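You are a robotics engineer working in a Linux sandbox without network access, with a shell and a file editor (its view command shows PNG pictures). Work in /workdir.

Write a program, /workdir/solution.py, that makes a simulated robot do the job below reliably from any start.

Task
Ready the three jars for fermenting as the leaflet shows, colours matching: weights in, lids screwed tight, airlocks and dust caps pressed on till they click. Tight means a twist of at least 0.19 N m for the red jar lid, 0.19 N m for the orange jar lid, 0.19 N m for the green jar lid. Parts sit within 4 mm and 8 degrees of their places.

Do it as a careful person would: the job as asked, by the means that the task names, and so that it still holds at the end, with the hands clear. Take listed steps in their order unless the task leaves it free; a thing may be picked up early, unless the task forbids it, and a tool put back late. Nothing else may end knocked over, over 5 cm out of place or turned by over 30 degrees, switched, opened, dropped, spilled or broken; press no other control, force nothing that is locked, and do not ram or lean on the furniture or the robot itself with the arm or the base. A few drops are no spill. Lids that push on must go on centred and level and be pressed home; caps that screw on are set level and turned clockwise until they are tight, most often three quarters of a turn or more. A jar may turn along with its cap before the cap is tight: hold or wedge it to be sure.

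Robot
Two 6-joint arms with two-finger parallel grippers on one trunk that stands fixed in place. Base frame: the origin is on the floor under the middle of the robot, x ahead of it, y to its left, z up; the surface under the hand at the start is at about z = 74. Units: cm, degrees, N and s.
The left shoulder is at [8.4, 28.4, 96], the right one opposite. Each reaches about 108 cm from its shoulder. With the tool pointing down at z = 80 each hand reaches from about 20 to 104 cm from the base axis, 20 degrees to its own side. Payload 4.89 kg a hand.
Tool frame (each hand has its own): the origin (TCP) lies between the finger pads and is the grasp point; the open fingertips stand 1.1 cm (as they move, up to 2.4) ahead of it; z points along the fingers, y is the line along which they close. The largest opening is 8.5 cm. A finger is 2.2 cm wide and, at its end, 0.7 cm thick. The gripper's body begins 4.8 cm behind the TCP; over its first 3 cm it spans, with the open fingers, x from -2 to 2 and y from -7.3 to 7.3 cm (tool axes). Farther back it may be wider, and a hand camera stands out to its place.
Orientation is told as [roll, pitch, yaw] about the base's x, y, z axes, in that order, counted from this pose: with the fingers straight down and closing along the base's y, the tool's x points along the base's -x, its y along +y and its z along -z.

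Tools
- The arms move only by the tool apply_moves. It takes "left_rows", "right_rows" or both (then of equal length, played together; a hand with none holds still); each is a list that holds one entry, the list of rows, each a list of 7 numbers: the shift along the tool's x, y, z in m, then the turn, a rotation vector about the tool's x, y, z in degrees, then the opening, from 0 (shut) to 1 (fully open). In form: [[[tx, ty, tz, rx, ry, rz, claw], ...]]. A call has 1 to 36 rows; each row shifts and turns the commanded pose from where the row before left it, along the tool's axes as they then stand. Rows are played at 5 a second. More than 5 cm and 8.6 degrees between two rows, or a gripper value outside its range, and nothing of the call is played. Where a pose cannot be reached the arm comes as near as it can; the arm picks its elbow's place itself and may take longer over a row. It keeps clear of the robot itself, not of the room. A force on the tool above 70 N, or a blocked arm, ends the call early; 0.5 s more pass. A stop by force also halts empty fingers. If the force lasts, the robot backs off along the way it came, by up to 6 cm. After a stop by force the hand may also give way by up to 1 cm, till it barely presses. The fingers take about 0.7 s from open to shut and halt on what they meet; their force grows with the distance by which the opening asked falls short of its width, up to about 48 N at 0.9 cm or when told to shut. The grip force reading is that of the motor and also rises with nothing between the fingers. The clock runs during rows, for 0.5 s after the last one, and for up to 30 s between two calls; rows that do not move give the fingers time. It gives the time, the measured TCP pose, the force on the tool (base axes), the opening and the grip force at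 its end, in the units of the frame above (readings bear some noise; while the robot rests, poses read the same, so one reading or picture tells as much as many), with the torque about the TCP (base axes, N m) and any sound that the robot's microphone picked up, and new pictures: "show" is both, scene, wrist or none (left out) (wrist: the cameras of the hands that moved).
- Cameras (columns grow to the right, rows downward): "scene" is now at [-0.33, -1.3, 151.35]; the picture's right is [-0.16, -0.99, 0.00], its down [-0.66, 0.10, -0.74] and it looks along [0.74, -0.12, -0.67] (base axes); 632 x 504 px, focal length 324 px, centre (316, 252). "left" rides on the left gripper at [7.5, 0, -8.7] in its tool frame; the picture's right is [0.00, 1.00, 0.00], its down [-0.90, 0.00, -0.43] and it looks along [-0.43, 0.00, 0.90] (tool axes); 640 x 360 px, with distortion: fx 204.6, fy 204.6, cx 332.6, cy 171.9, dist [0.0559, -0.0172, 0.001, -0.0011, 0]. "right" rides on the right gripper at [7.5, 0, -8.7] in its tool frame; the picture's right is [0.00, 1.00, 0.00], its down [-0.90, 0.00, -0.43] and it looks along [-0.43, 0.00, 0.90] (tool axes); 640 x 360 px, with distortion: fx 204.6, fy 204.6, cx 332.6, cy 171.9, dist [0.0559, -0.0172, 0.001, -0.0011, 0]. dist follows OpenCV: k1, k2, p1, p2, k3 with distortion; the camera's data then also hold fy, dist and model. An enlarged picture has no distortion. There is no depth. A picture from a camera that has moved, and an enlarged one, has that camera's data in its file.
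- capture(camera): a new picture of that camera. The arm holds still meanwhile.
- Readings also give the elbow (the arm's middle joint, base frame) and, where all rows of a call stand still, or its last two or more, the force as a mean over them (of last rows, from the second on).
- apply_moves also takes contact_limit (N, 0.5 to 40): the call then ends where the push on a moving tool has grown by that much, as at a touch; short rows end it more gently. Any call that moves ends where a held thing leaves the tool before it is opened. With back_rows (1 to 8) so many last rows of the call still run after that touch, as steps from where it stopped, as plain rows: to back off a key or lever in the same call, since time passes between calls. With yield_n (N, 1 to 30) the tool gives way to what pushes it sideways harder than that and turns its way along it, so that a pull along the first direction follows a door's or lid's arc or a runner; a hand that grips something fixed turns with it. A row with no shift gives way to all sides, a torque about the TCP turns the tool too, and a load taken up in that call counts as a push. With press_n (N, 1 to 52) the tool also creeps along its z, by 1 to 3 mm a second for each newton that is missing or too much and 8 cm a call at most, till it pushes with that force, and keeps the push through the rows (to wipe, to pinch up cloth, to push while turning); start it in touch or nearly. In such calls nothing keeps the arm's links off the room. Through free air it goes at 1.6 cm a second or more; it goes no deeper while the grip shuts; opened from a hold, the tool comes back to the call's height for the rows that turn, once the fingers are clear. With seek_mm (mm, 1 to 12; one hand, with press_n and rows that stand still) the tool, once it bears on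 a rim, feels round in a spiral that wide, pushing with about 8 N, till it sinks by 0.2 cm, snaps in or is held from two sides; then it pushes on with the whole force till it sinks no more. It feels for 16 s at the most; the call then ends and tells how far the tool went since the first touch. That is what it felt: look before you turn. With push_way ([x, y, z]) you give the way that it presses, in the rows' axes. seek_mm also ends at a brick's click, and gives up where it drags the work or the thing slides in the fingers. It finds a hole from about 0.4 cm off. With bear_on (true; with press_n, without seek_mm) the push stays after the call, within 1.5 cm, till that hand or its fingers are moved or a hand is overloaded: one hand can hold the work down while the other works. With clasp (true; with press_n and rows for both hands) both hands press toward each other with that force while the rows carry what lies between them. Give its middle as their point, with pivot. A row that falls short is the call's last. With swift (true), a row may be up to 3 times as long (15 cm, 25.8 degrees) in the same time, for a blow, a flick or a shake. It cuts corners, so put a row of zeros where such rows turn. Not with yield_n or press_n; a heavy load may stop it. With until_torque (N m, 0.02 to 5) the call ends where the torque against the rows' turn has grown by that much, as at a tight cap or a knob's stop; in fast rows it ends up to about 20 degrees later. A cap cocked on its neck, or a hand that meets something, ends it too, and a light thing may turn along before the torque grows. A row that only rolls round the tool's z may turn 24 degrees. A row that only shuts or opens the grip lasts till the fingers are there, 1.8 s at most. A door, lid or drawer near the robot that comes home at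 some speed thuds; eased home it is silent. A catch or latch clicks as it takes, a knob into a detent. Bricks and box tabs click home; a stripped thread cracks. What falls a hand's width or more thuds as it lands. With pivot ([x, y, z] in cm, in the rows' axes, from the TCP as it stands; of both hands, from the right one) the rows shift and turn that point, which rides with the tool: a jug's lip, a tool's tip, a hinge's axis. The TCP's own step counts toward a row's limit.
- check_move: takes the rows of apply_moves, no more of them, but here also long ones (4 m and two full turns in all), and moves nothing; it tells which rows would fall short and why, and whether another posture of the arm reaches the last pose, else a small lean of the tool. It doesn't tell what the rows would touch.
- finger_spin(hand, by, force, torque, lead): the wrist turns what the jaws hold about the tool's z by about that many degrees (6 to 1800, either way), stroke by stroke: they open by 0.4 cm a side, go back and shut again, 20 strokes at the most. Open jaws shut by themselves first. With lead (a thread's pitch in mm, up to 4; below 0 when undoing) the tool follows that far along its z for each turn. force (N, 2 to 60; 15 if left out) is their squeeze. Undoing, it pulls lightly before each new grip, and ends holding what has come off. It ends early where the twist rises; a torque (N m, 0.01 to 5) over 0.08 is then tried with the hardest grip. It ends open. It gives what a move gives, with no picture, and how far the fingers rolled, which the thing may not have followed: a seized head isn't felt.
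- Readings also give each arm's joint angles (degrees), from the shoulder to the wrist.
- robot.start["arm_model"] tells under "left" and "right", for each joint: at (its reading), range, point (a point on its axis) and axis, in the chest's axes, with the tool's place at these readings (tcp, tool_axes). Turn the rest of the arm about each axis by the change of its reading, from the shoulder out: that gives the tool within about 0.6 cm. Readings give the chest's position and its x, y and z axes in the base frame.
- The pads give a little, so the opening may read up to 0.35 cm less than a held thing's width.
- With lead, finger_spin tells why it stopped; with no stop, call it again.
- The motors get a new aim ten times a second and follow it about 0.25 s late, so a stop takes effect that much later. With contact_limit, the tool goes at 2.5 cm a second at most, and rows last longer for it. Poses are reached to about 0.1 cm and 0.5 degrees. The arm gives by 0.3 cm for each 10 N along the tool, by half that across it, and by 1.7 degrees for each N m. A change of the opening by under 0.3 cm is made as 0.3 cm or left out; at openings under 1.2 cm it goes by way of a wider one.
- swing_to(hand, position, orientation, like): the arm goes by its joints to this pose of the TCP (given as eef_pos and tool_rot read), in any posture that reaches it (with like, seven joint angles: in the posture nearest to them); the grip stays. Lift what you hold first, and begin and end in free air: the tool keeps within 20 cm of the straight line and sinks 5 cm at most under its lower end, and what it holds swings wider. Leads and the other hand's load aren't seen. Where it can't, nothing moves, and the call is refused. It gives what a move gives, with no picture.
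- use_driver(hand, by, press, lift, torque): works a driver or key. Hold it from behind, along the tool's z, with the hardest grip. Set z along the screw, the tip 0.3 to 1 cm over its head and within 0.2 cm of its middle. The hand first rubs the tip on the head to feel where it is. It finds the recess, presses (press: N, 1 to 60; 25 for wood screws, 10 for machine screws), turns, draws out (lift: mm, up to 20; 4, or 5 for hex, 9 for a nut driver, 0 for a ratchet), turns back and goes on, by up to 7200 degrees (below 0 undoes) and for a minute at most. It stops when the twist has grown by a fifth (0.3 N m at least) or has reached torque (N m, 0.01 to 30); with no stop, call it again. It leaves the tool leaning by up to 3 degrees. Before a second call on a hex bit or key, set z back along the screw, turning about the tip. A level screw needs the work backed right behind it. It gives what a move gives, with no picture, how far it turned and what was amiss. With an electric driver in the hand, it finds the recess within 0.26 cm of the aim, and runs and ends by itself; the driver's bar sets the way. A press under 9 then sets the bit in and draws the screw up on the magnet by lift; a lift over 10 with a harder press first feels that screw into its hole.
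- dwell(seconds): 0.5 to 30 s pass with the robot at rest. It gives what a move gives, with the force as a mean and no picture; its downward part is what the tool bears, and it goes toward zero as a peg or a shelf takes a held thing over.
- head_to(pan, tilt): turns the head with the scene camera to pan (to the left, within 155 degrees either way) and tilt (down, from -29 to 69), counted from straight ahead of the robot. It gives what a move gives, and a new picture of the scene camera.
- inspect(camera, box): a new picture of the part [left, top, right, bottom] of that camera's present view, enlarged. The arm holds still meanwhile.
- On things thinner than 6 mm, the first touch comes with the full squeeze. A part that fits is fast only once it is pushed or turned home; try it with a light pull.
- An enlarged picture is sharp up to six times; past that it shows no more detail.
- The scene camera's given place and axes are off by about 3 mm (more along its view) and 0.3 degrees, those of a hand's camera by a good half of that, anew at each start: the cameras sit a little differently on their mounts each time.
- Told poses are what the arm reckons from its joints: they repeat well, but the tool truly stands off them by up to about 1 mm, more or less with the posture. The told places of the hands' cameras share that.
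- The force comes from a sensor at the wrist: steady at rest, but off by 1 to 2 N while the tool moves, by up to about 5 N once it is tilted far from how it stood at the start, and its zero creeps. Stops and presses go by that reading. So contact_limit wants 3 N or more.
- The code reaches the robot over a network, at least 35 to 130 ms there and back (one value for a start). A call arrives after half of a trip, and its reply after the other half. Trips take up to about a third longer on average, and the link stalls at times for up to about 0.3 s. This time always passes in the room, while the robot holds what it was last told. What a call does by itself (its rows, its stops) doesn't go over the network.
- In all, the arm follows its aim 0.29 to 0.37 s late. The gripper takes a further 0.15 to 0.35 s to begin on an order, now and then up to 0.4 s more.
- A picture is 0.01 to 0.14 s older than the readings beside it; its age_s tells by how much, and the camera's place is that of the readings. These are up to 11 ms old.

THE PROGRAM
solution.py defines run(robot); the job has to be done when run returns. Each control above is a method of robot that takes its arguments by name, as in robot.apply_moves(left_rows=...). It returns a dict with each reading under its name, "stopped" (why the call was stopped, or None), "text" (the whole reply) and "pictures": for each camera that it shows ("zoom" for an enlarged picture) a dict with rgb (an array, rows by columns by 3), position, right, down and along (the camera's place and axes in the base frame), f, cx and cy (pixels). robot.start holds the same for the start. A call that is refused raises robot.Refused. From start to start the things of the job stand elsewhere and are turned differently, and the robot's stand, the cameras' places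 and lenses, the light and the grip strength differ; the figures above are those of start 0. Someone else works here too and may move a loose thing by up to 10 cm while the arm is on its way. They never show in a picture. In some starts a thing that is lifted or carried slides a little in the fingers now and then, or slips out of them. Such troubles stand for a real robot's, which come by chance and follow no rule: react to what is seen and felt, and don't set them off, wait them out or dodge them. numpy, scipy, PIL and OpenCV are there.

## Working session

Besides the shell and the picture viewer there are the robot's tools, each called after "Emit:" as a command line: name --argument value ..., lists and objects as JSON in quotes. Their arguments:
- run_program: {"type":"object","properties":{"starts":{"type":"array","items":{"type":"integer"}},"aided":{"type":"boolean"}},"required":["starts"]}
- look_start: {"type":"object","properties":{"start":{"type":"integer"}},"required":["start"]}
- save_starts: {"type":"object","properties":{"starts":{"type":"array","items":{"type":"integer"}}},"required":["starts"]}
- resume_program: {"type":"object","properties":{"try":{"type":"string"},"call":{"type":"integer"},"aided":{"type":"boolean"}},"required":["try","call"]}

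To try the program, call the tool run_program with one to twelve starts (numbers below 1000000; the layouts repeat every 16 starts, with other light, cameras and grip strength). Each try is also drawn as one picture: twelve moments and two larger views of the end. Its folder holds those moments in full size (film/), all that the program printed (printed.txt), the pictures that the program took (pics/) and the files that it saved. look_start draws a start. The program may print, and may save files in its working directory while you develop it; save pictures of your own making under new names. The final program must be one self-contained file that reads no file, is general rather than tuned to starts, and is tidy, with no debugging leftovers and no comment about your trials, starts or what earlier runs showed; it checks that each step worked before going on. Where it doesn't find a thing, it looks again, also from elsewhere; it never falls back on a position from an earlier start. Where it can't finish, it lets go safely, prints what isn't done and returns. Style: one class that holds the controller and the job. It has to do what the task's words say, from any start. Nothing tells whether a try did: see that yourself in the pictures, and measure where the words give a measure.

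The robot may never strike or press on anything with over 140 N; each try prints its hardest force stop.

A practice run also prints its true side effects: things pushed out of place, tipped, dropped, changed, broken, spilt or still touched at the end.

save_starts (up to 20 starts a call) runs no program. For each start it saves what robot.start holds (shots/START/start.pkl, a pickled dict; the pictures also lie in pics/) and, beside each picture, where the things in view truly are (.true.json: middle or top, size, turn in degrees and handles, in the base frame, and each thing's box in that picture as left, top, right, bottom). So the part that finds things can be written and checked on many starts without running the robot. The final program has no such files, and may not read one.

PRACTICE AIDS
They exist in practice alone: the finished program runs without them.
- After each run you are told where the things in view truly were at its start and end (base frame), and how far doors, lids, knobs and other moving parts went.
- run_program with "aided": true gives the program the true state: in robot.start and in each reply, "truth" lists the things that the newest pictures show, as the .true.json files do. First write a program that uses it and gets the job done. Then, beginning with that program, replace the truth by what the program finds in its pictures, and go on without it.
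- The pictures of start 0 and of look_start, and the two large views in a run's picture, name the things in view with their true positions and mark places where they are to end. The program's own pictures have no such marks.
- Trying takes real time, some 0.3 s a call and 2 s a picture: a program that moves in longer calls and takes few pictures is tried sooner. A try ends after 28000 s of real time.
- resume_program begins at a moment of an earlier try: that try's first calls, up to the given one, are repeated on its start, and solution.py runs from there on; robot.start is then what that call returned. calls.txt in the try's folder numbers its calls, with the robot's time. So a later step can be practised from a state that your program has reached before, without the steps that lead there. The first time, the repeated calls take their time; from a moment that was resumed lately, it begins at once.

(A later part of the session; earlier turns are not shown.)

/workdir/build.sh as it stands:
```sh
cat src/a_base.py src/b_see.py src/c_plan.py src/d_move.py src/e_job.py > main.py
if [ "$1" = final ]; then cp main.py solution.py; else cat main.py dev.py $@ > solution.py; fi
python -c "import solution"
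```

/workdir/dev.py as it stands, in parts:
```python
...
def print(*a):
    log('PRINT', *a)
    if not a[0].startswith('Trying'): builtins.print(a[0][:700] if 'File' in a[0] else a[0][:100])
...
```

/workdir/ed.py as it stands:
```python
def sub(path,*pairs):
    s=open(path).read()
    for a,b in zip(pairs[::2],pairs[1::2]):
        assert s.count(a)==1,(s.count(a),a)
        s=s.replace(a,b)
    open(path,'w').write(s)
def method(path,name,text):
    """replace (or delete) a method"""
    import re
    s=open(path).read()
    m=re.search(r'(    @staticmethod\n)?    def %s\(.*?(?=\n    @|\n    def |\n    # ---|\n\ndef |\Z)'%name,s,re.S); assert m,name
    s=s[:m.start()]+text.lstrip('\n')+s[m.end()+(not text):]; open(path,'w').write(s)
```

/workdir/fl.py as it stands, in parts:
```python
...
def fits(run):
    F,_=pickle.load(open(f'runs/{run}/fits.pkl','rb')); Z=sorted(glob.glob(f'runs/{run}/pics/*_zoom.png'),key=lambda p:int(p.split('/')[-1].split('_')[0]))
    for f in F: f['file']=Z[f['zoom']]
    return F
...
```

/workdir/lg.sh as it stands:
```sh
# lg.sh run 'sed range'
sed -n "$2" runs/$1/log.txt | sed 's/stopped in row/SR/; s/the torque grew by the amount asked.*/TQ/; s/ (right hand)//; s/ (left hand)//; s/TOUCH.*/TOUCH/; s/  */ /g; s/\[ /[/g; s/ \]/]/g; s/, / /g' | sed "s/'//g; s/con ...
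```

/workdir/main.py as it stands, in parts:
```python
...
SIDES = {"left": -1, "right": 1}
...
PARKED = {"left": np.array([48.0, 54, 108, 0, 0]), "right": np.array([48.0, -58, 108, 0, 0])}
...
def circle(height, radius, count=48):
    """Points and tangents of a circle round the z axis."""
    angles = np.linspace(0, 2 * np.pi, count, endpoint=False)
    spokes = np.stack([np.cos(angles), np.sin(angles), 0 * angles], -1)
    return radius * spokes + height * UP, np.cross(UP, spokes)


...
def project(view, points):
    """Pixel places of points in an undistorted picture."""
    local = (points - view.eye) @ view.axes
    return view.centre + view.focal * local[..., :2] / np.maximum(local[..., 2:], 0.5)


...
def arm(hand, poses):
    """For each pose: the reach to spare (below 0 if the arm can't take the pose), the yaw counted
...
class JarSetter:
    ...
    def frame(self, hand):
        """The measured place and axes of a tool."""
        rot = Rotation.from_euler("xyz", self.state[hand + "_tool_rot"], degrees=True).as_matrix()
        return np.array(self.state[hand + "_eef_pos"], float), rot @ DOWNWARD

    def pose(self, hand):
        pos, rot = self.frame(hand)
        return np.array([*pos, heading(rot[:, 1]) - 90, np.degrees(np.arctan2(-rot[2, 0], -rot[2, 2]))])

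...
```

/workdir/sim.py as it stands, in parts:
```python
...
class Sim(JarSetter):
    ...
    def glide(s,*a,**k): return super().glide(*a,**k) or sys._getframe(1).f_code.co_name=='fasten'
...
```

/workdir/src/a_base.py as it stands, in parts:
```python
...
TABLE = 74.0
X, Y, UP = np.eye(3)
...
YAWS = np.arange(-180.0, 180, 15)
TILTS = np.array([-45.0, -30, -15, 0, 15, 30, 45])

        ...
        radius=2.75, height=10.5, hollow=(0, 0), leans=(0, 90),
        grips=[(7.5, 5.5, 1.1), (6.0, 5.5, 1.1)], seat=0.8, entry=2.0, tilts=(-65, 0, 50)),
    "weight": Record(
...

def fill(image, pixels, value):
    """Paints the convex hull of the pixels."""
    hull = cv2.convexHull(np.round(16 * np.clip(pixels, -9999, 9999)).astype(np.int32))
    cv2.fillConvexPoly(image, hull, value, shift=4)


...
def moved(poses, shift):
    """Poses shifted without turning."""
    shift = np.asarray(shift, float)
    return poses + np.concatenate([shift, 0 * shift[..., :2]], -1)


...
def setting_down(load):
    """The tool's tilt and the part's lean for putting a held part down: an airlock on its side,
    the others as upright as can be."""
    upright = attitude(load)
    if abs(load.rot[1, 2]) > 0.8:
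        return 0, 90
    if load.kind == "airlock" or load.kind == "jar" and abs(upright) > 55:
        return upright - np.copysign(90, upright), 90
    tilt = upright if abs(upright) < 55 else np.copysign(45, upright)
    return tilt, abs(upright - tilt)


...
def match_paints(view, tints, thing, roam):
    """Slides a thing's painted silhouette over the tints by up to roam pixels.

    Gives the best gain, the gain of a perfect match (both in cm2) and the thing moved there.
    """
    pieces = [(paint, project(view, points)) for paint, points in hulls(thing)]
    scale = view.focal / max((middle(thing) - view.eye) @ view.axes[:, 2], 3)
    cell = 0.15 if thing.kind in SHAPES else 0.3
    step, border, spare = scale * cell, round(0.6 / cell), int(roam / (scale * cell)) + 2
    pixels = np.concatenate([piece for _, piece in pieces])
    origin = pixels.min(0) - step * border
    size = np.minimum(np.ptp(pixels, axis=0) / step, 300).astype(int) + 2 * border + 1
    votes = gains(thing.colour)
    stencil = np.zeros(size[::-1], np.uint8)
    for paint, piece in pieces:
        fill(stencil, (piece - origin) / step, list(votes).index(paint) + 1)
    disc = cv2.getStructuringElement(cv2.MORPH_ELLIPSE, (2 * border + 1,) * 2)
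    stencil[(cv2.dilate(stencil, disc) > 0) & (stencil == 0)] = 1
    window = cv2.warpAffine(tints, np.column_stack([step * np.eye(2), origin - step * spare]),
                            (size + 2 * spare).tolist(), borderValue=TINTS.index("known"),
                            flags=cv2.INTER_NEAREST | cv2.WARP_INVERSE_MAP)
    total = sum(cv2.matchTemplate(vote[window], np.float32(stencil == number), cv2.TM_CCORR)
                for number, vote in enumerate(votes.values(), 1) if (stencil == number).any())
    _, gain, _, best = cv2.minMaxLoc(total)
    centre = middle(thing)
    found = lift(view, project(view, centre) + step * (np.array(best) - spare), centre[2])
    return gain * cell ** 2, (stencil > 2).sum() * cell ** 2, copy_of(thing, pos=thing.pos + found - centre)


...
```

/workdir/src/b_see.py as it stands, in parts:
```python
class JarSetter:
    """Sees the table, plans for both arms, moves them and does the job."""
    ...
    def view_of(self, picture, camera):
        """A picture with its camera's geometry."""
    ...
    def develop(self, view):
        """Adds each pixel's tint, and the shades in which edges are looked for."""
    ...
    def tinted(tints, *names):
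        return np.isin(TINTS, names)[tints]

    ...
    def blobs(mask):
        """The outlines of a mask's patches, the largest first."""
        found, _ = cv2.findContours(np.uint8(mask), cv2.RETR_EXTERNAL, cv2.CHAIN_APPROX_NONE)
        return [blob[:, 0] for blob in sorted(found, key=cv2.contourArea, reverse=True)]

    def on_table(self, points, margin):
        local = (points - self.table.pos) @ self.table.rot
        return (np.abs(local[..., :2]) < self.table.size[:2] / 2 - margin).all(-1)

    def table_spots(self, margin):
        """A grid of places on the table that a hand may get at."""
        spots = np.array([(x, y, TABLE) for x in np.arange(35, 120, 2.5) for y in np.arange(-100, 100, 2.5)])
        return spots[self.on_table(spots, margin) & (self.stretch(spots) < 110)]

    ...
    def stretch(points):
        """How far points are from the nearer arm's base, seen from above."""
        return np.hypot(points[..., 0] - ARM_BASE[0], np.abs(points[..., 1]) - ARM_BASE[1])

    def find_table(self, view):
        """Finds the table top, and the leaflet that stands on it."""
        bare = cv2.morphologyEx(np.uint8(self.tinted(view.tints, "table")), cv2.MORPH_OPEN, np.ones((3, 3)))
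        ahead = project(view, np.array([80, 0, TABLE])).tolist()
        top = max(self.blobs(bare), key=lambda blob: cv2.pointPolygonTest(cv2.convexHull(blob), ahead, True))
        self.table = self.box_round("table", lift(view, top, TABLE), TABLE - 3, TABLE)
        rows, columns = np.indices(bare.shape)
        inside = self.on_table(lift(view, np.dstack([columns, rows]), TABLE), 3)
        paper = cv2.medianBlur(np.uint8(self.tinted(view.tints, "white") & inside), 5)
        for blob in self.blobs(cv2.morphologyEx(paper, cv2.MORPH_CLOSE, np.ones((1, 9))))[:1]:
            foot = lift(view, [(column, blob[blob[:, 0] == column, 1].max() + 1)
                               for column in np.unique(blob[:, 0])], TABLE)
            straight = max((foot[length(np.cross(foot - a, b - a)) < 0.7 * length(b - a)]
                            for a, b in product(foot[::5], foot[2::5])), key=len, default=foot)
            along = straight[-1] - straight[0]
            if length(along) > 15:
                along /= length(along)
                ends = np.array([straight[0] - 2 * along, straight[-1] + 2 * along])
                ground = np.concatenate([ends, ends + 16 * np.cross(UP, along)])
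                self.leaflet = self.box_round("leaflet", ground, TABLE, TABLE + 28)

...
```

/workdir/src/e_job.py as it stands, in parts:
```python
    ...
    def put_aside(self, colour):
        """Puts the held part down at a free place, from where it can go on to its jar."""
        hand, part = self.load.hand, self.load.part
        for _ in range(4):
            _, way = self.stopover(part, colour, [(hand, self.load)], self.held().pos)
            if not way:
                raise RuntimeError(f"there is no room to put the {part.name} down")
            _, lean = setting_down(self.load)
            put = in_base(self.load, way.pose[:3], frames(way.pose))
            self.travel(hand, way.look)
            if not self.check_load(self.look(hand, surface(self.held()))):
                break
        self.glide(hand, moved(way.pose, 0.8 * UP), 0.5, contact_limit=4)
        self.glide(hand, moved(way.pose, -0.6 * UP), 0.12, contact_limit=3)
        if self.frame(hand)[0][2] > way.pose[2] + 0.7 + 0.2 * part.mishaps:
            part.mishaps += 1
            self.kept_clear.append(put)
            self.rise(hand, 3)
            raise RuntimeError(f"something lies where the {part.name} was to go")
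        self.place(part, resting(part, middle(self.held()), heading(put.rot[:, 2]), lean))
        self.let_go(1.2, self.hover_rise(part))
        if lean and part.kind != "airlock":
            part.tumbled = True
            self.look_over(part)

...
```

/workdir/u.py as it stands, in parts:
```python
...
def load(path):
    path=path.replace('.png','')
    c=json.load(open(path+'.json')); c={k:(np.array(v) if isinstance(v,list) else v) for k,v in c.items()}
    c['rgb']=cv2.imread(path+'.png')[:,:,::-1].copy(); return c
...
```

```bash
cd /workdir; ./build.sh; for n in 17 21 25; do echo == $n; grep -n "TRUE\|LOST\|NOGRASP\|PRINT\|shots" runs/015_start$n/log.txt | cut -c1-150; done; grep -n "SR\|stopped\|short" runs/015_start25/log.txt | cut -c1-330
```

```text
== 17
24:TRUE red cap [105.0, -61.1, 74.7] 180 149.0
25:  fit6 z8 shots red cap q0.89 d[-0.01  0.06  0.  ] err [-0.01  0.06  0.  ] tilt 180.0/180 
26:  fit7 z9 shots red cap q0.90 d[-0.01  0.06 -0.05] err [-0.01  0.06 -0.05] tilt 180.0/180 
43:TRUE green cap [105.3, 30.0, 74.7] 180 135.0
44:  fit12 z12 shots green cap q0.86 d[0.03 0.01 0.02] err [0.03 0.01 0.02] tilt 180.0/180 
46:TRUE green cap [105.3, 30.0, 74.7] 180 135.0
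47:  fit13 z13 shots green cap q0.95 d[ 0.   -0.03  0.01] err [ 0.   -0.03  0.01] tilt 180.0/180 
48:  fit14 z14 shots green cap q0.73 d[ 0.02  0.01 -0.04] err [ 0.02  0.01 -0.04] tilt 180.0/180 
65:TRUE red lid [98.5, -39.7, 74.9] 0 -157.0
66:  fit19 z17 shots red lid q0.01 d[0.03 0.09 0.  ] err [0.03 0.09 0.05] tilt 0.0/0 
68:TRUE red lid [98.5, -39.7, 74.9] 0 -157.0
69:  fit20 z18 shots red lid q0.02 d[0.06 0.03 0.  ] err [0.06 0.03 0.05] tilt 0.0/0 
70:  fit21 z19 shots red lid q0.02 d[-0.05  0.05 -0.  ] err [-0.05  0.05  0.05] tilt 0.0/0 
87:TRUE green lid [68.2, -21.5, 74.9] 0 -41.0
88:  fit26 z22 shots green lid q0.00 d[0. 0. 0.] err [0.   0.   0.05] tilt 0.0/0 
91:TRUE green lid [68.2, -21.5, 74.9] 0 -41.0
92:  fit27 z23 shots green lid q0.02 d[-0.08 -0.   -0.  ] err [-0.08 -0.    0.05] tilt 0.0/0 
93:  fit28 z24 shots green lid q0.01 d[-0.05 -0.02 -0.  ] err [-0.05 -0.02  0.05] tilt 0.0/0 
110:TRUE first weight [80.8, 11.6, 75.1] 0 167.0
111:  fit33 z27 shots first weight q0.03 d[ 0.14  0.02 -0.01] err [ 0.14  0.02 -0.01] tilt 0.0/0 
113:TRUE first weight [80.8, 11.6, 75.1] 0 167.0
114:  fit34 z28 shots first weight q0.02 d[-0.06 -0.18  0.  ] err [-0.06 -0.18  0.  ] tilt 0.0/0 
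115:  fit35 z29 shots first weight q0.01 d[ 0.02 -0.02  0.  ] err [ 0.02 -0.02  0.  ] tilt 0.0/0 
131:TRUE orange jar [84.2, 41.2, 79.2] 0 0.0
132:  fit40 z32 shots orange jar q0.16 d[-0.41  0.25  0.  ] err [-0.41  0.25  0.05] tilt 0.0/0 
134:TRUE orange jar [84.2, 41.2, 79.2] 0 0.0
135:  fit41 z33 shots orange jar q0.18 d[-0.42 -0.22 -0.  ] err [-0.42 -0.22  0.05] tilt 0.0/0 
136:  fit42 z34 shots orange jar q0.24 d[-0.4  -0.19 -0.  ] err [-0.4  -0.19  0.05] tilt 0.0/0 
== 21
26:TRUE red cap [103.3, -65.9, 74.7] 180 -148.0
27:  fit8 z8 shots red cap q0.89 d[-0.02  0.02  0.02] err [-0.02  0.02  0.02] tilt 180.0/180 
28:  fit9 z9 shots red cap q0.87 d[-0.01  0.04 -0.01] err [-0.01  0.04 -0.01] tilt 180.0/180 
45:TRUE green cap [98.0, 11.9, 76.0] 90 -45.0
46:  fit14 z12 shots green cap q0.11 d[-0.05  0.19 -0.  ] err [-0.05  0.19 -0.05] tilt 90.0/90 
47:  fit15 z13 shots green cap q0.07 d[ 0.23 -0.08  0.  ] err [ 0.23 -0.08 -0.05] tilt 90.0/90 
53:PRINT X the red lid doesn't lie as the grasp was planned
69:TRUE green lid [87.5, -65.0, 76.9] 90 90.0
70:  fit22 z17 shots green lid q0.13 d[0.01 0.12 0.01] err [0.01 0.12 0.01] tilt 90.0/90 
71:  fit23 z18 shots green lid q0.11 d[ 0.01 -0.1   0.01] err [ 0.01 -0.1   0.01] tilt 90.0/90 
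88:TRUE first weight [112.6, 32.4, 75.1] 0 0.0
89:  fit28 z21 shots first weight q0.93 d[-0.01  0.03  0.01] err [-0.01  0.03  0.01] tilt 0.0/0 
90:  fit29 z22 shots first weight q0.90 d[0.   0.05 0.05] err [0.   0.05 0.05] tilt 0.0/0 
106:TRUE orange jar [90.8, 35.0, 76.8] 90 -89.0
107:  fit34 z25 shots orange jar q0.19 d[ 0.03 -0.05  0.01] err [ 0.03 -0.05 -0.04] tilt 90.0/90 
108:  fit35 z26 shots orange jar q0.16 d[-0.   -0.01  0.  ] err [-0.   -0.01 -0.05] tilt 90.0/90 
== 25
45:TRUE red cap [14.5, -9.7, 5.3] 0 121.0
46:  fit21 z13 shots red cap q0.00 d[0. 0. 0.] err [ 0.   0.  69.4] tilt 0.0/0 
48:TRUE red cap [14.5, -9.7, 5.3] 0 121.0
49:  fit22 z14 shots red cap q0.17 d[ 0.08 -0.1   0.  ] err [ 0.08 -0.1  69.4 ] tilt 0.0/0 
50:  fit23 z15 shots red cap q0.21 d[ 0.05 -0.2   0.01] err [ 0.05 -0.2  69.41] tilt 0.0/0 
67:TRUE green cap [21.3, -96.5, 0.7] 0 -122.0
68:  fit28 z18 shots green cap q0.00 d[0. 0. 0.] err [ 0.  0. 74.] tilt 0.0/0 
70:TRUE green cap [21.3, -96.5, 0.7] 0 -122.0
71:  fit29 z19 shots green cap q0.26 d[-0.23  0.42 -0.01] err [-0.23  0.42 73.99] tilt 0.0/0 
72:  fit30 z20 shots green cap q0.16 d[-0.2   0.31 -0.  ] err [-0.2   0.31 74.  ] tilt 0.0/0 
86:PRINT X the right arm didn't get where it should
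111:TRUE green lid [40.3, -69.5, 0.9] 180 -138.0
112:  fit42 z26 shots green lid q0.06 d[ 0.12 -0.11  0.  ] err [ 0.12 -0.11 74.05] tilt 180.0/180 
114:TRUE green lid [40.3, -69.5, 0.9] 180 -138.0
115:  fit43 z27 shots green lid q0.18 d[-0.67 -0.02 -0.  ] err [-0.67 -0.02 74.05] tilt 180.0/180 
116:  fit44 z28 shots green lid q0.09 d[-0.18 -0.09 -0.01] err [-0.18 -0.09 74.04] tilt 180.0/180 
132:TRUE first weight [70.2, -1.6, 75.1] 0 61.0
133:  fit49 z31 shots first weight q0.00 d[0. 0. 0.] err [0. 0. 0.] tilt 0.0/0 
136:TRUE first weight [70.2, -1.6, 75.1] 0 61.0
137:  fit50 z32 shots first weight q0.95 d[-0.13  0.04  0.  ] err [-0.13  0.04  0.  ] tilt 0.0/0 
138:  fit51 z33 shots first weight q0.89 d[-0.12  0.03 -0.01] err [-0.12  0.03 -0.01] tilt 0.0/0 
154:TRUE orange jar [285.7, 1587.4, -6004.6] 152 148.0
155:  fit56 z36 shots orange jar q0.00 d[0. 0. 0.] err [   0.     0.  6084.4] tilt 152.0/152 
156:PRINT X no camera can be brought to look there
93:  #68 t142.3 glide r n13 [ 65.98  -2.74  76.22 -14.7  -44.8 ] F [0.0, -0.7, 1.8] M [0.06, -0.12, -0.1] w 5.78 37.8 {'contact_limit': 3} stopped in row 10 (right hand): TOUCH; the
```

View /workdir/runs/015_start25/film.png

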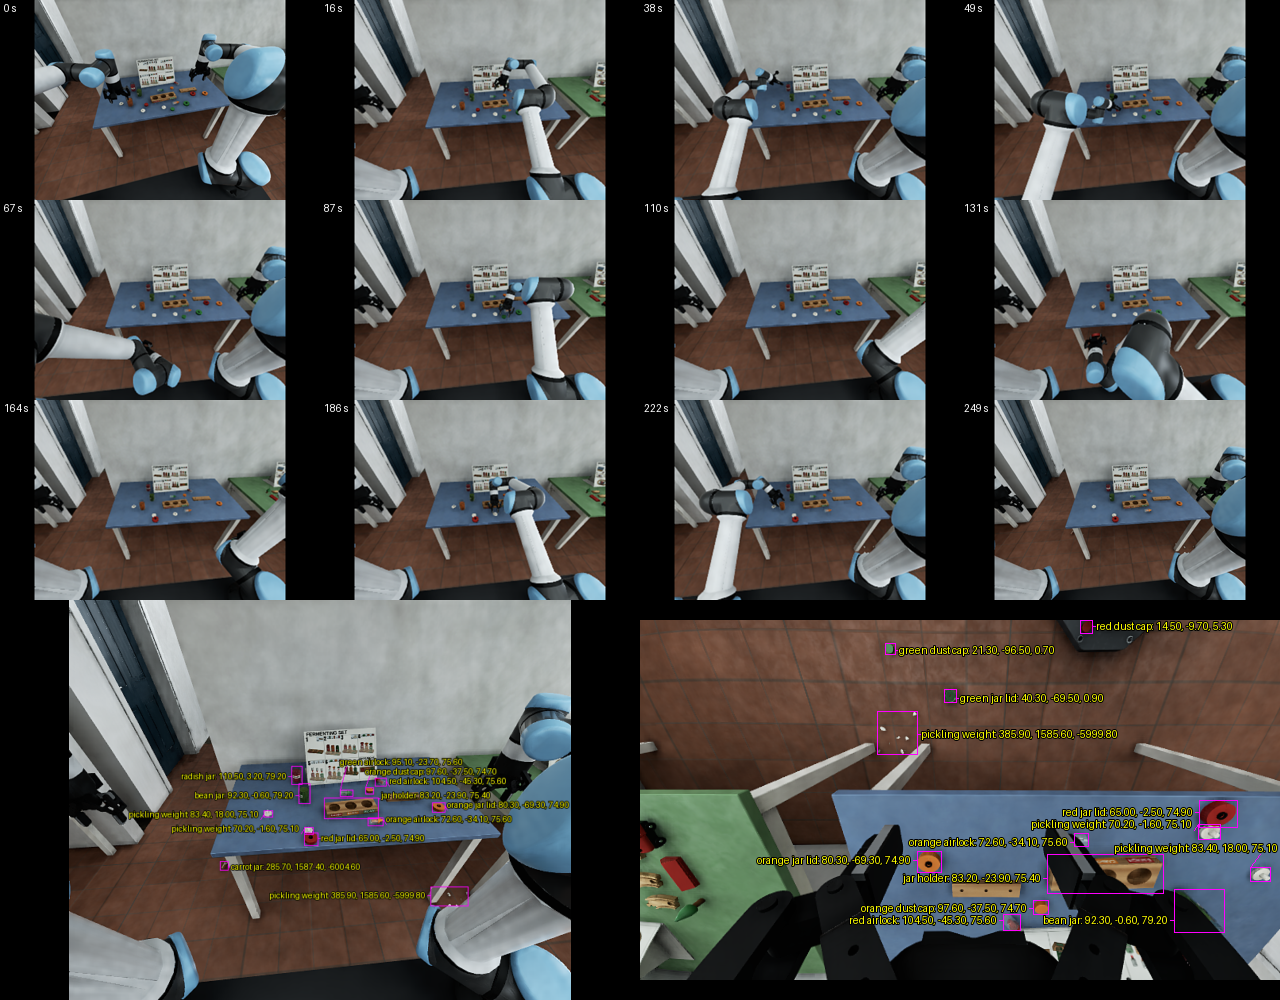

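```bash
cd /workdir && python - <<'E'
from fl import *
last=None
for f in fits('015_start25'):
    c=[x['centre'] for x in f['truth'] if x['name']=='radish jar']
    if c and c!=last: print(f['n'],c); last=c
    elif c: print(f['n'],end=' ')
E
./lg.sh 015_start25 '9,44p' 130 | grep -v fit; python t9.py 014_start27 014_start16 014_start18 014_start19 014_start20 014_start21 014_start22 014_start23 014_start24 014_start25 014_start26 014_start28 | sed 's/missing.*//'; python - <<'E'
from fl import *
import pickle
st=pickle.load(open('shots/9/start.pkl','rb')); J=JarSetter(Record(start=st))
v=J.develop(J.view_of(load(sorted(glob.glob('runs/014_start25/pics/*scene.png'))[1]),'scene'))
m=J.tinted(v.tints,'table'); im=v.rgb[:,:,::-1].copy(); b=im.copy(); b[m]=(0,255,255); cv2.imwrite('v/a.png',np.hstack([im,b]))
E
```

```text
10 [[102.5, 5.3, 79.2]]
10 10 10 10 10 10 10 10 10 10 10 10 10 14 19 [[110.5, 3.2, 79.2]]
19 23 23 26 26 34 36 37 40 40 43 43 51 53 54 56 56 59 59 66 66 66 72 72 75 75 83 85 86 88 88 91 91 99 102 103 105 105 108 108 116  #11 t22.4 travel r n25 [91.69 -50.73 84.65 74.8 -30.] F [0.1 -0.7 -0.6] M [0.03 0.05 -0.05] w 8.51 0.1 
 #13 t28.0 travel r n23 [87.47 -27.06 84.68 -44.95 -30.] F [-0.5 -1.1 0.5] M [0.11 -0.08 -0.11] w 8.51 0.1 
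 #15 t32.4 travel r n17 [47.93 -57.96 107.91 0. -0.] F [-0.2 0.3 -0.5] M [-0.04 0.0 -0.04] w 8.51 0.1 
 #16 t37.6 travel l n22 [104.1 11.72 88.93 -225.18 -44.9] F [0.4 0.4 0.1] M [-0.05 0.08 -0.06] w 8.51 0.1 
 #18 t41.2 travel l n13 [87.59 13.17 84.61 60.45 -30.] F [0.8 1.1 0.3] M [-0.03 0.08 -0.02] w 8.51 0.0 
 #20 t44.5 travel l n11 [96.88 3.08 90.6 -240.1 -29.9] F [0.7 0.5 0.2] M [-0.03 0.11 -0.06] w 8.51 0.0 
cam {scene: array([0.32 -0.09 0.]) left: array([-0.04 0.28 0.01]) right: array([0.19 -0.04 -0.14])} missing [orange cap third weig
TAKE red cap [76.9 -5.57 74.7] left [76.06 -4.72 76.34 135. -45.] open 6.7 cost 5.4 direct False
 #22 t48.2 travel l n14 [76.04 -4.71 80.46 -225.16 -45.] F [0.7 0.2 0.3] M [-0.02 0.13 -0.03] w 6.73 0.1 
 #24 t49.5 glide l n1 [75.93 -4.71 79.56 -225.16 -45.] F [0.8 0.3 0.0] M [-0.04 0.1 -0.08] w 6.73 0.0 
 #25 t51.9 glide l n8 [75.96 -4.69 76.33 -224.71 -45.3] F [0.8 0.6 0.5] M [-0.05 0.16 -0.08] w 6.73 0.0 {cl: 5} 
 #27 t54.3 grip l n4 [75.97 -4.68 76.37 -224.87 -45.2] F [0.9 0.6 0.5] M [-0.04 0.17 -0.1] w 3.88 36.9 
 #28 t55.9 glide l n4 [76. -4.69 80.57 -224.94 -45.2] F [0.6 0.4 -0.3] M [-0.07 0.07 -0.09] w 3.88 37.3 
 #29 t61.1 travel l n22 [33.58 10.92 83.7 45.38 72.2] F [0.9 -1.6 -1.3] M [0.04 -0.03 0.29] w 3.88 37.3 
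 #30 t62.6 glide l n2 [33.61 11.09 81.81 44.92 71.9] F [0.8 -1.5 -1.2] M [0.01 -0.03 0.27] w 3.88 37.3 {cl: 5} 
 #31 t64.8 grip l n4 [33.61 11.1 81.81 44.92 71.9] F [0.5 -1.7 -1.1] M [0.01 -0.04 0.25] w 6.42 0.1 heard: thud
 #32 t66.8 glide l n6 [33.54 11.08 88.79 44.83 71.8] F [0.3 -1.5 -1.9] M [0.09 -0.13 0.19] w 6.42 0.1 
 #33 t71.2 travel l n18 [38.95 12.54 84.7 -0.1 -30.2] F [-0.2 0.5 -0.6] M [-0.01 0.03 0.03] w 8.51 0.1 
014_start27 table [95.01 -4.28 71.  ] [128.93  72.55   3.  ] 
014_start16 table [ 95.05 -15.7   71.  ] [ 72.28 129.26   3.  ] 
014_start18 table [ 96.3 -10.4  71. ] [ 73.76 129.65   3.  ] 
014_start19 table [ 94.96 -20.42  71.  ] [129.38  72.71   3.  ] 
014_start20 table [ 95.26 -14.86  71.  ] [129.9   72.79   3.  ] 
014_start21 table [ 94.38 -15.67  71.  ] [128.85  72.02   3.  ] 
014_start22 table [94.59 -5.65 71.  ] [ 71.97 128.94   3.  ] 
014_start23 table [96.12 -6.36 71.  ] [ 73.43 130.47   3.  ] 
014_start24 table [95.73 -5.96 71.  ] [129.41  72.94   3.  ] 
014_start25 table [ 95.14 -25.08  71.  ] [129.09  72.74   3.  ] 
014_start26 table [95.8  -6.24 71.  ] [ 72.45 128.49   3.  ] 
014_start28 table [ 94.86 -14.98  71.  ] [128.51  72.43   3.  ] 
```

View /workdir/v/a.png

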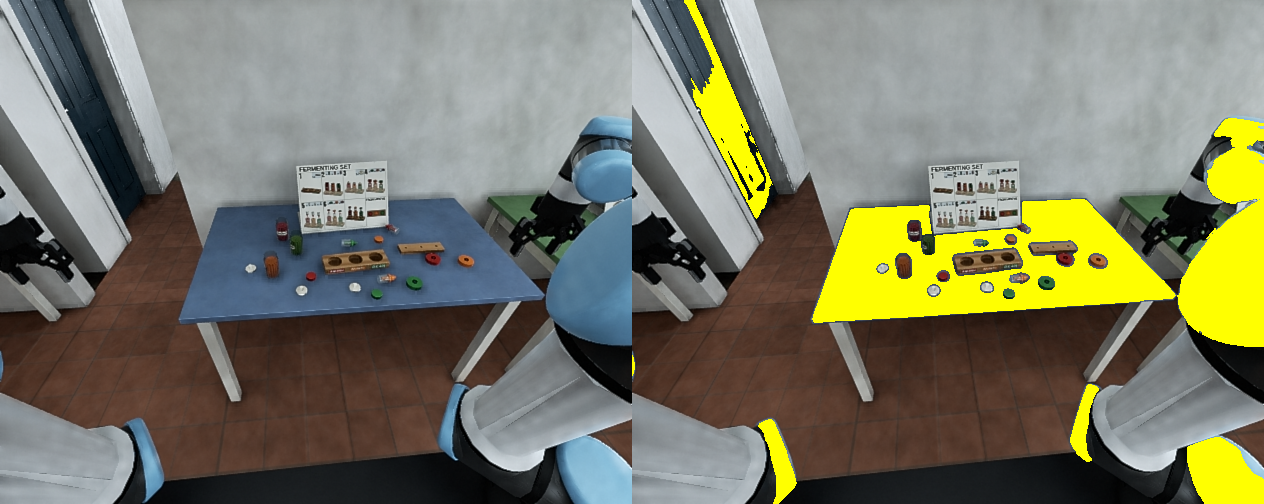

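```bash
cd /workdir && grep -m3 -n "elbow" runs/015_start25/calls.txt | cut -c1-200; python - <<'E'
from fl import *
st=pickle.load(open('shots/9/start.pkl','rb')); J=JarSetter(Record(start=st))
v=J.develop(J.view_of(load(sorted(glob.glob('runs/015_start25/pics/*scene.png'))[1]),'scene'))
J.find_table(v); print(J.table.pos,J.table.size)
for h in SIDES:
    b=arm(h,J.pose(h)[None])[2][0]; print(st[h+'_elbow'],b[3,:3]+(b[6,:3]-b[3,:3])/.6)
m=J.tinted(v.tints,'table'); im=v.rgb[:,:,::-1].copy(); b=im.copy(); b[m]=(0,255,255)
for h in SIDES:
    B=arm(h,PARKED[h][None])[2][0]; e=B[3,:3]+(B[6,:3]-B[3,:3])/.6
    for r in (8,10):
      for p in project(v,e+np.concatenate([circle(r*np.sin(a),r*np.cos(a),24)[0] for a in np.linspace(-1.5,1.5,9)])): cv2.circle(b,tuple(p.round().astype(int).tolist()),1,(0,0,255) if r==8 else (255,0,0))
cv2.imwrite('v/a.png',np.hstack([im,b]))
E
./lg.sh 015_start25 '82,86p' 400
```

```text
[ 133.76 -149.66   71.  ] [138.76 404.85   3.  ]
[20.41, 39.2, 135.9] [ 20.53  39.86 135.9 ]
[10.9, -42.0, 138.2] [ 10.79 -42.69 138.24]
 #61 t123.4 glide r n4 [81.71 -55.95 80.29 -209.9 -45.] F [0.4 0.8 -2.1] M [-0.19 -0.09 -0.09] w 5.78 37.7 
 #62 t129.8 travel r n31 [42.81 11.72 84.04 6.68 65.5] F [0.3 0.3 -1.9] M [0.02 -0.13 -0.01] w 5.78 38.1 right hand out of reach approached as far as the arm can: row 28 (row 28: the arm would m
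 #63 t130.8 travel r n5 [42.82 11.7 84.01 6.78 65.4] F [0.5 0.3 -2.0] M [0.01 -0.14 -0.01] w 5.78 37.7 right hand out of reach approached as far as the arm can: row 1 (row 1: the arm would mee
 #64 t131.8 travel r n5 [42.82 11.7 84.01 6.78 65.4] F [0.6 0.2 -2.1] M [0.02 -0.15 0.0] w 5.78 37.3 right hand out of reach approached as far as the arm can: row 1 (row 1: the arm would mee
PRINT X the right arm didnt get where it should
```

View /workdir/v/a.png

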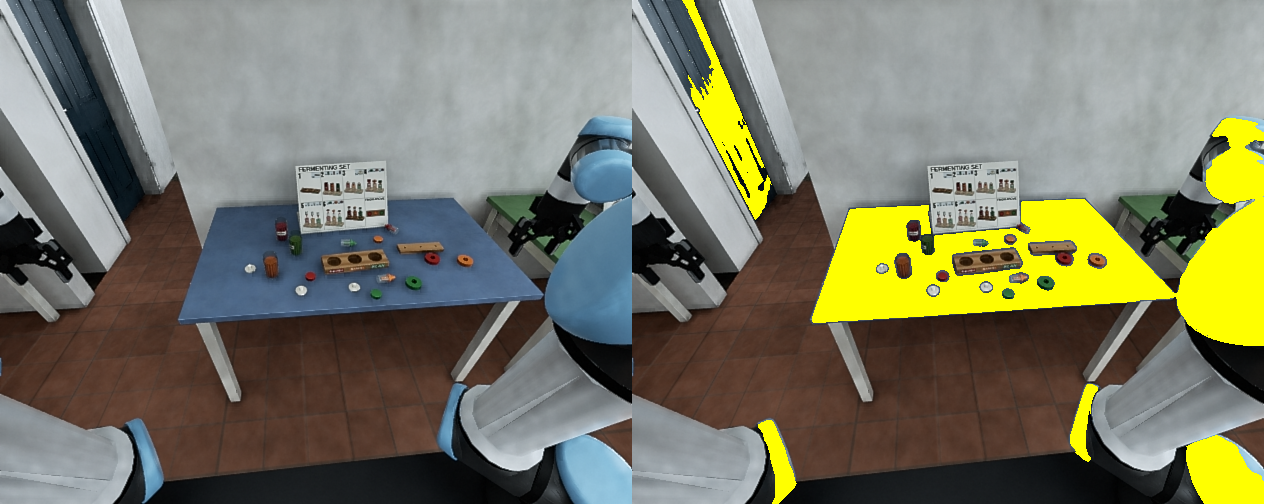

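```bash
cd /workdir && python - <<'E'
from ed import *
sub('src/b_see.py','''        bare = cv2.morphologyEx(np.uint8(self.tinted(view.tints, "table")), cv2.MORPH_OPEN, np.ones((3, 3)))
''','''        bare = cv2.fillPoly(np.zeros_like(view.tints), self.blobs(self.tinted(view.tints, "table")), 1)
        bare = cv2.morphologyEx(bare, cv2.MORPH_OPEN, disc(22))  # parts it from the arms' blue covers
''','''        """A grid of places on the table that a hand may get at."""
        spots = np.array([(x, y, TABLE) for x in np.arange(35, 120, 2.5) for y in np.arange(-100, 100, 2.5)])
        return spots[self.on_table(spots, margin) & (self.stretch(spots) < 110)]''','''        """A grid of places on the table, as far out as the hands reach and a little more."""
        spots = np.array(list(product(np.arange(35, 125, 2.5), np.arange(-100, 100, 2.5), [TABLE])))
        return spots[self.on_table(spots, margin) & (self.stretch(spots) < 118 - margin)]''')
sub('src/a_base.py','''    disc = cv2.getStructuringElement(cv2.MORPH_ELLIPSE, (2 * border + 1,) * 2)
    stencil[(cv2.dilate(stencil, disc) > 0)''','''    stencil[(cv2.dilate(stencil, disc(border)) > 0)''','''def fill(image''','''def disc(radius):
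    return cv2.getStructuringElement(cv2.MORPH_ELLIPSE, (2 * radius + 1,) * 2)


def fill(image''','TILTS = np.array([-45.0, -30, -15, 0, 15, 30, 45])','TILTS = np.arange(-60.0, 61, 15)',
'''    if load.kind == "airlock" or load.kind == "jar" and abs(upright) > 55:
        return upright - np.copysign(90, upright), 90
    tilt = upright if abs(upright) < 55 else np.copysign(45, upright)
''','''    if load.kind == "airlock" or load.kind == "jar" and abs(upright) > 67:
        return upright - np.copysign(90, upright), 90
    tilt = upright if -67 < upright < (67 if load.kind == "jar" else 52) else np.copysign(45, upright)
''','tilts=(-65, 0, 50)','tilts=(-65, 0, 65)')
sub('src/e_job.py','''        self.glide(hand, moved(way.pose, -0.6 * UP), 0.12, contact_limit=3)
        if self.frame(hand)[0][2] >''','''        landed = self.glide(hand, moved(way.pose, -UP), 0.12, contact_limit=3)
        if not landed or self.frame(hand)[0][2] >''','f"something lies where the {part.name} was to go"','f"the {part.name} didn\'t land on the bare table"')
E
./build.sh; python t9.py 015_start25 014_start27 014_start16 014_start18 014_start19 014_start20 014_start21 014_start22 014_start23 014_start24 014_start25 014_start26 014_start28 | cut -c1-200 & timeout 500 python sim.py -b 0 1 2 3 4 5 6 7 8 9 10 11 12 13 14 15 > /tmp/o1; wait; cat /tmp/o1; python - <<'E'
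import glob,os
Z=lambda r:sorted(glob.glob(f'/workdir/runs/{r}/pics/*_zoom.png'),key=lambda p:int(p.split('/')[-1].split('_')[0]))
a,b=Z('015_start17'),Z('015_start21')
os.system('cd /workdir; python mont.py v/a.png 3 0.75 '+' '.join([a[9],a[17],a[22],a[27],a[32],b[13],b[18],b[25],b[26]]))
E
```

```text
015_start25 table [ 95.03 -24.77  71.  ] [128.51  72.54   3.  ] missing [] rack [ 89.57 -53.86  74.  ] leaf [115.21 -23.66  74.  ] bad {}
014_start27 table [94.95 -4.18 71.  ] [128.71  72.41   3.  ] missing [] rack [ 91.02 -24.74  74.  ] leaf [114.45   4.3   74.  ] bad {}
014_start16 table [ 95.   -15.43  71.  ] [ 72.17 128.57   3.  ] missing [] rack [ 89.8  -44.21  74.  ] leaf [112.7  -22.57  74.  ] bad {}
014_start18 table [ 96.36 -10.38  71.  ] [ 73.76 129.55   3.  ] missing [] rack [ 90.62 -39.23  74.  ] leaf [112.03   0.01  74.  ] bad {}
014_start19 table [ 94.88 -20.15  71.  ] [128.87  72.64   3.  ] missing [] rack [ 89.29 -49.13  74.  ] leaf [114.35 -27.56  74.  ] bad {}
014_start20 table [ 95.23 -14.33  71.  ] [128.85  72.72   3.  ] missing [] rack [ 89.69 -43.57  74.  ] leaf [113.54  -7.62  74.  ] bad {}
Trying again: the third weight didn't land on the bare table.
Trying again: the third weight didn't land on the bare table.
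Trying again: the third weight didn't land on the bare table.
Trying again: the third weight didn't land on the bare table.
Trying again: the third weight didn't land on the bare table.
Trying again: the third weight didn't land on the bare table.
Trying again: the third weight didn't land on the bare table.
Trying again: the third weight didn't land on the bare table.
Trying again: the third weight didn't land on the bare table.
Trying again: the third weight didn't land on the bare table.
Trying again: the third weight didn't land on the bare table.
Trying again: the third weight didn't land on the bare table.
Trying again: the third weight didn't land on the bare table.
Giving up: the third weight didn't land on the bare table. Not done: red lid, orange lid, green lid, red cap, orange cap, green cap, red airlock, orange airlock, green airlock, second weight, third weight.
0 FAIL cpu10 sim270 ops5 oJ:l0(4) gJ:r0(5) rJ:l30(9) fW:r0(3) tW:l0(14)
Trying again: the first weight didn't land on the bare table.
Trying again: the first weight didn't land on the bare table.
Trying again: the first weight didn't land on the bare table.
Trying again: the first weight didn't land on the bare table.
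Trying again: the first weight didn't land on the bare table.
Trying again: the first weight didn't land on the bare table.
Trying again: the first weight didn't land on the bare table.
Trying again: the first weight didn't land on the bare table.
Trying again: the first weight didn't land on the bare table.
Trying again: the first weight didn't land on the bare table.
Trying again: the first weight didn't land on the bare table.
Trying again: the first weight didn't land on the bare table.
Trying again: the first weight didn't land on the bare table.
Giving up: the first weight didn't land on the bare table. Not done: red lid, orange lid, green lid, red cap, orange cap, green cap, red airlock, orange airlock, green airlock, first weight, second weight, third weight.
1 FAIL cpu10 sim244 ops5 HOLDERright 1.6cm 0deg gJ:r0(3) rJ:l15(5) oJ:l30(9) fW:l0(14)
Trying again: the red airlock didn't land on the bare table.
Trying again: the red airlock didn't land on the bare table.
Trying again: the red airlock didn't land on the bare table.
Trying again: the red airlock didn't land on the bare table.
Trying again: the red airlock didn't land on the bare table.
Trying again: the red airlock didn't land on the bare table.
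Trying again: the red airlock didn't land on the bare table.
Trying again: the red airlock didn't land on the bare table.
Trying again: the red airlock didn't land on the bare table.
Trying again: the red airlock didn't land on the bare table.
Trying again: the red airlock didn't land on the bare table.
Trying again: the red airlock didn't land on the bare table.
Trying again: the red airlock didn't land on the bare table.
Giving up: the red airlock didn't land on the bare table. Not done: orange jar, red lid, orange lid, green lid, red cap, orange cap, green cap, red airlock, orange airlock, green airlock, first weight, second weight, third weight.
2 FAIL cpu4 sim230 ops3 rJ:l15(5) gJ:r30(8) rA:r-15(18)
3 OK cpu4 sim396 ops15 
Trying again: the green airlock didn't land on the bare table.
Trying again: the green airlock didn't land on the bare table.
Trying again: the green airlock didn't land on the bare table.
Trying again: the green airlock didn't land on the bare table.
Trying again: the green airlock didn't land on the bare table.
Trying again: the green airlock didn't land on the bare table.
Trying again: the green airlock didn't land on the bare table.
Trying again: the green airlock didn't land on the bare table.
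Trying again: the green airlock didn't land on the bare table.
Trying again: the green airlock didn't land on the bare table.
Trying again: the green airlock didn't land on the bare table.
Trying again: the green airlock didn't land on the bare table.
Trying again: the green airlock didn't land on the bare table.
Giving up: the green airlock didn't land on the bare table. Not done: red cap, orange cap, green cap, green airlock.
4 FAIL cpu5 sim461 ops12 gJ:l15(6) rJ:r15(6) oJ:l30(9) sW:r0(4) tW:r0(4) fW:r0(4) rL:r0(4) gL:r0(4) oL:r0(4) rA:r-30(8) oA:r-45(9) gA:r15(15)
Trying again: the second weight didn't land on the bare table.
Trying again: the second weight didn't land on the bare table.
Trying again: the second weight didn't land on the bare table.
Trying again: the second weight didn't land on the bare table.
Trying again: the second weight didn't land on the bare table.
Trying again: the second weight didn't land on the bare table.
Trying again: the second weight didn't land on the bare table.
Trying again: the second weight didn't land on the bare table.
Trying again: the second weight didn't land on the bare table.
Trying again: the second weight didn't land on the bare table.
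Trying again: the second weight didn't land on the bare table.
Trying again: the second weight didn't land on the bare table.
Trying again: the second weight didn't land on the bare table.
Giving up: the second weight didn't land on the bare table. Not done: red lid, orange lid, green lid, red cap, orange cap, green cap, red airlock, orange airlock, green airlock, first weight, second weight, third weight.
5 FAIL cpu4 sim226 ops4 oJ:r0(3) rJ:r0(4) gJ:r15(6) sW:l0(14)
Trying again: the green cap didn't land on the bare table.
Trying again: the green cap didn't land on the bare table.
Trying again: the green cap didn't land on the bare table.
Trying again: the green cap didn't land on the bare table.
Trying again: the green cap didn't land on the bare table.
Trying again: the green cap didn't land on the bare table.
Trying again: the green cap didn't land on the bare table.
Trying again: the green cap didn't land on the bare table.
Trying again: the green cap didn't land on the bare table.
Trying again: the green cap didn't land on the bare table.
Trying again: the green cap didn't land on the bare table.
Trying again: the green cap didn't land on the bare table.
Trying again: the green cap didn't land on the bare table.
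Giving up: the green cap didn't land on the bare table. Not done: red jar, orange jar, green jar, red lid, orange lid, green lid, red cap, orange cap, green cap, red airlock, orange airlock, green airlock, first weight, second weight, third weight.
6 FAIL cpu4 sim156 ops1 gC:r0(14)
7 OK cpu8 sim477 ops16 
Trying again: the first weight didn't land on the bare table.
Trying again: the first weight didn't land on the bare table.
Trying again: the first weight didn't land on the bare table.
Trying again: the first weight didn't land on the bare table.
Trying again: the first weight didn't land on the bare table.
Trying again: the first weight didn't land on the bare table.
Trying again: the first weight didn't land on the bare table.
Trying again: the first weight didn't land on the bare table.
Trying again: the first weight didn't land on the bare table.
Trying again: the first weight didn't land on the bare table.
Trying again: the first weight didn't land on the bare table.
Trying again: the first weight didn't land on the bare table.
Trying again: the first weight didn't land on the bare table.
Giving up: the first weight didn't land on the bare table. Not done: red lid, orange lid, green lid, red cap, orange cap, green cap, red airlock, orange airlock, green airlock, first weight, second weight.
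8 FAIL cpu12 sim272 ops6 HOLDERright 1.6cm 0deg gJ:r0(4) rJ:l0(4) oJ:l30(10) tW:l0(4) fW:l0(14)
Trying again: the third weight didn't land on the bare table.
Trying again: the third weight didn't land on the bare table.
Trying again: the third weight didn't land on the bare table.
Trying again: the third weight didn't land on the bare table.
Trying again: the third weight didn't land on the bare table.
Trying again: the third weight didn't land on the bare table.
Trying again: the third weight didn't land on the bare table.
Trying again: the third weight didn't land on the bare table.
Trying again: the third weight didn't land on the bare table.
Trying again: the third weight didn't land on the bare table.
Trying again: the third weight didn't land on the bare table.
Trying again: the third weight didn't land on the bare table.
Trying again: the third weight didn't land on the bare table.
Giving up: the third weight didn't land on the bare table. Not done: red lid, orange lid, green lid, red cap, orange cap, green cap, red airlock, orange airlock, green airlock, third weight.
9 FAIL cpu4 sim280 ops6 oJ:r0(4) gJ:r15(6) rJ:l45(10) sW:r0(3) fW:r0(3) tW:l0(14)
Trying again: the second weight didn't land on the bare table.
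Trying again: the second weight didn't land on the bare table.
Trying again: the second weight didn't land on the bare table.
Trying again: the second weight didn't land on the bare table.
Trying again: the second weight didn't land on the bare table.
Trying again: the second weight didn't land on the bare table.
Trying again: the second weight didn't land on the bare table.
Trying again: the second weight didn't land on the bare table.
Trying again: the second weight didn't land on the bare table.
Trying again: the second weight didn't land on the bare table.
Trying again: the second weight didn't land on the bare table.
Trying again: the second weight didn't land on the bare table.
Trying again: the second weight didn't land on the bare table.
Giving up: the second weight didn't land on the bare table. Not done: red lid, orange lid, green lid, red cap, orange cap, green cap, red airlock, orange airlock, green airlock, second weight.
10 FAIL cpu10 sim284 ops6 rJ:l0(4) oJ:r0(4) gJ:r30(8) fW:r0(3) tW:l0(4) sW:l15(15)
11 OK cpu7 sim468 ops16 
Trying again: the orange cap didn't land on the bare table.
Trying again: the orange cap didn't land on the bare table.
Trying again: the orange cap didn't land on the bare table.
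Trying again: the orange cap didn't land on the bare table.
Trying again: the orange cap didn't land on the bare table.
Trying again: the orange cap didn't land on the bare table.
Trying again: the orange cap didn't land on the bare table.
Trying again: the orange cap didn't land on the bare table.
Trying again: the orange cap didn't land on the bare table.
Trying again: the orange cap didn't land on the bare table.
Trying again: the orange cap didn't land on the bare table.
Trying again: the orange cap didn't land on the bare table.
Trying again: the orange cap didn't land on the bare table.
Giving up: the orange cap didn't land on the bare table. Not done: red jar, orange jar, green jar, red lid, orange lid, green lid, red cap, orange cap, green cap, red airlock, orange airlock, green airlock, first weight, second weight, third weight.
12 FAIL cpu2 sim166 ops1 oC:r15(15)
Trying again: the third weight didn't land on the bare table.
Trying again: the third weight didn't land on the bare table.
Trying again: the third weight didn't land on the bare table.
Trying again: the third weight didn't land on the bare table.
Trying again: the third weight didn't land on the bare table.
Trying again: the third weight didn't land on the bare table.
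Trying again: the third weight didn't land on the bare table.
Trying again: the third weight didn't land on the bare table.
Trying again: the third weight didn't land on the bare table.
Trying again: the third weight didn't land on the bare table.
Trying again: the third weight didn't land on the bare table.
Trying again: the third weight didn't land on the bare table.
Trying again: the third weight didn't land on the bare table.
Giving up: the third weight didn't land on the bare table. Not done: red lid, orange lid, green lid, red cap, orange cap, green cap, red airlock, orange airlock, green airlock, third weight.
13 FAIL cpu7 sim293 ops6 oJ:r15(6) rJ:l-15(7) gJ:r30(8) fW:r0(3) sW:r0(4) tW:l0(14)
Trying again: the red cap didn't land on the bare table.
Trying again: the red cap didn't land on the bare table.
Trying again: the red cap didn't land on the bare table.
Trying again: the red cap didn't land on the bare table.
Trying again: the red cap didn't land on the bare table.
Trying again: the red cap didn't land on the bare table.
Trying again: the red cap didn't land on the bare table.
Trying again: the red cap didn't land on the bare table.
Trying again: the red cap didn't land on the bare table.
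Trying again: the red cap didn't land on the bare table.
Trying again: the red cap didn't land on the bare table.
Trying again: the red cap didn't land on the bare table.
Trying again: the red cap didn't land on the bare table.
Giving up: the red cap didn't land on the bare table. Not done: red jar, orange jar, red lid, orange lid, green lid, red cap, orange cap, green cap, red airlock, orange airlock, green airlock, first weight, second weight, third weight.
14 FAIL cpu2 sim184 ops2 gJ:r0(3) rC:r15(16)
Trying again: the orange lid didn't land on the bare table.
Trying again: the orange lid didn't land on the bare table.
Trying again: the orange lid didn't land on the bare table.
Trying again: the orange lid didn't land on the bare table.
Trying again: the orange lid didn't land on the bare table.
Trying again: the orange lid didn't land on the bare table.
Trying again: the orange lid didn't land on the bare table.
Trying again: the orange lid didn't land on the bare table.
Trying again: the orange lid didn't land on the bare table.
Trying again: the orange lid didn't land on the bare table.
Trying again: the orange lid didn't land on the bare table.
Trying again: there is no room to put the orange lid down.
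Trying again: there is no room to put the orange lid down.
Giving up: there is no room to put the orange lid down. Not done: red jar, orange jar, green jar, red lid, orange lid, green lid, red cap, orange cap, green cap, red airlock, orange airlock, green airlock, first weight, second weight, third weight.
15 FAIL cpu5 sim129 ops1 oL:r0(14)Traceback (most recent call last):
  File "/workdir/t9.py", line 14, in <module>
    print(run,'table',J.table.pos,J.table.size,'missing',[p.name for p in J.missing()],'rack',J.rack.pos,'leaf',J.leaflet.pos,'bad',{k:e for k,e in E.items() if length(e-E['holder'])>.7})
                                                                                                                                                                          ~^^^^^^^^^^
KeyError: 'holder'
```

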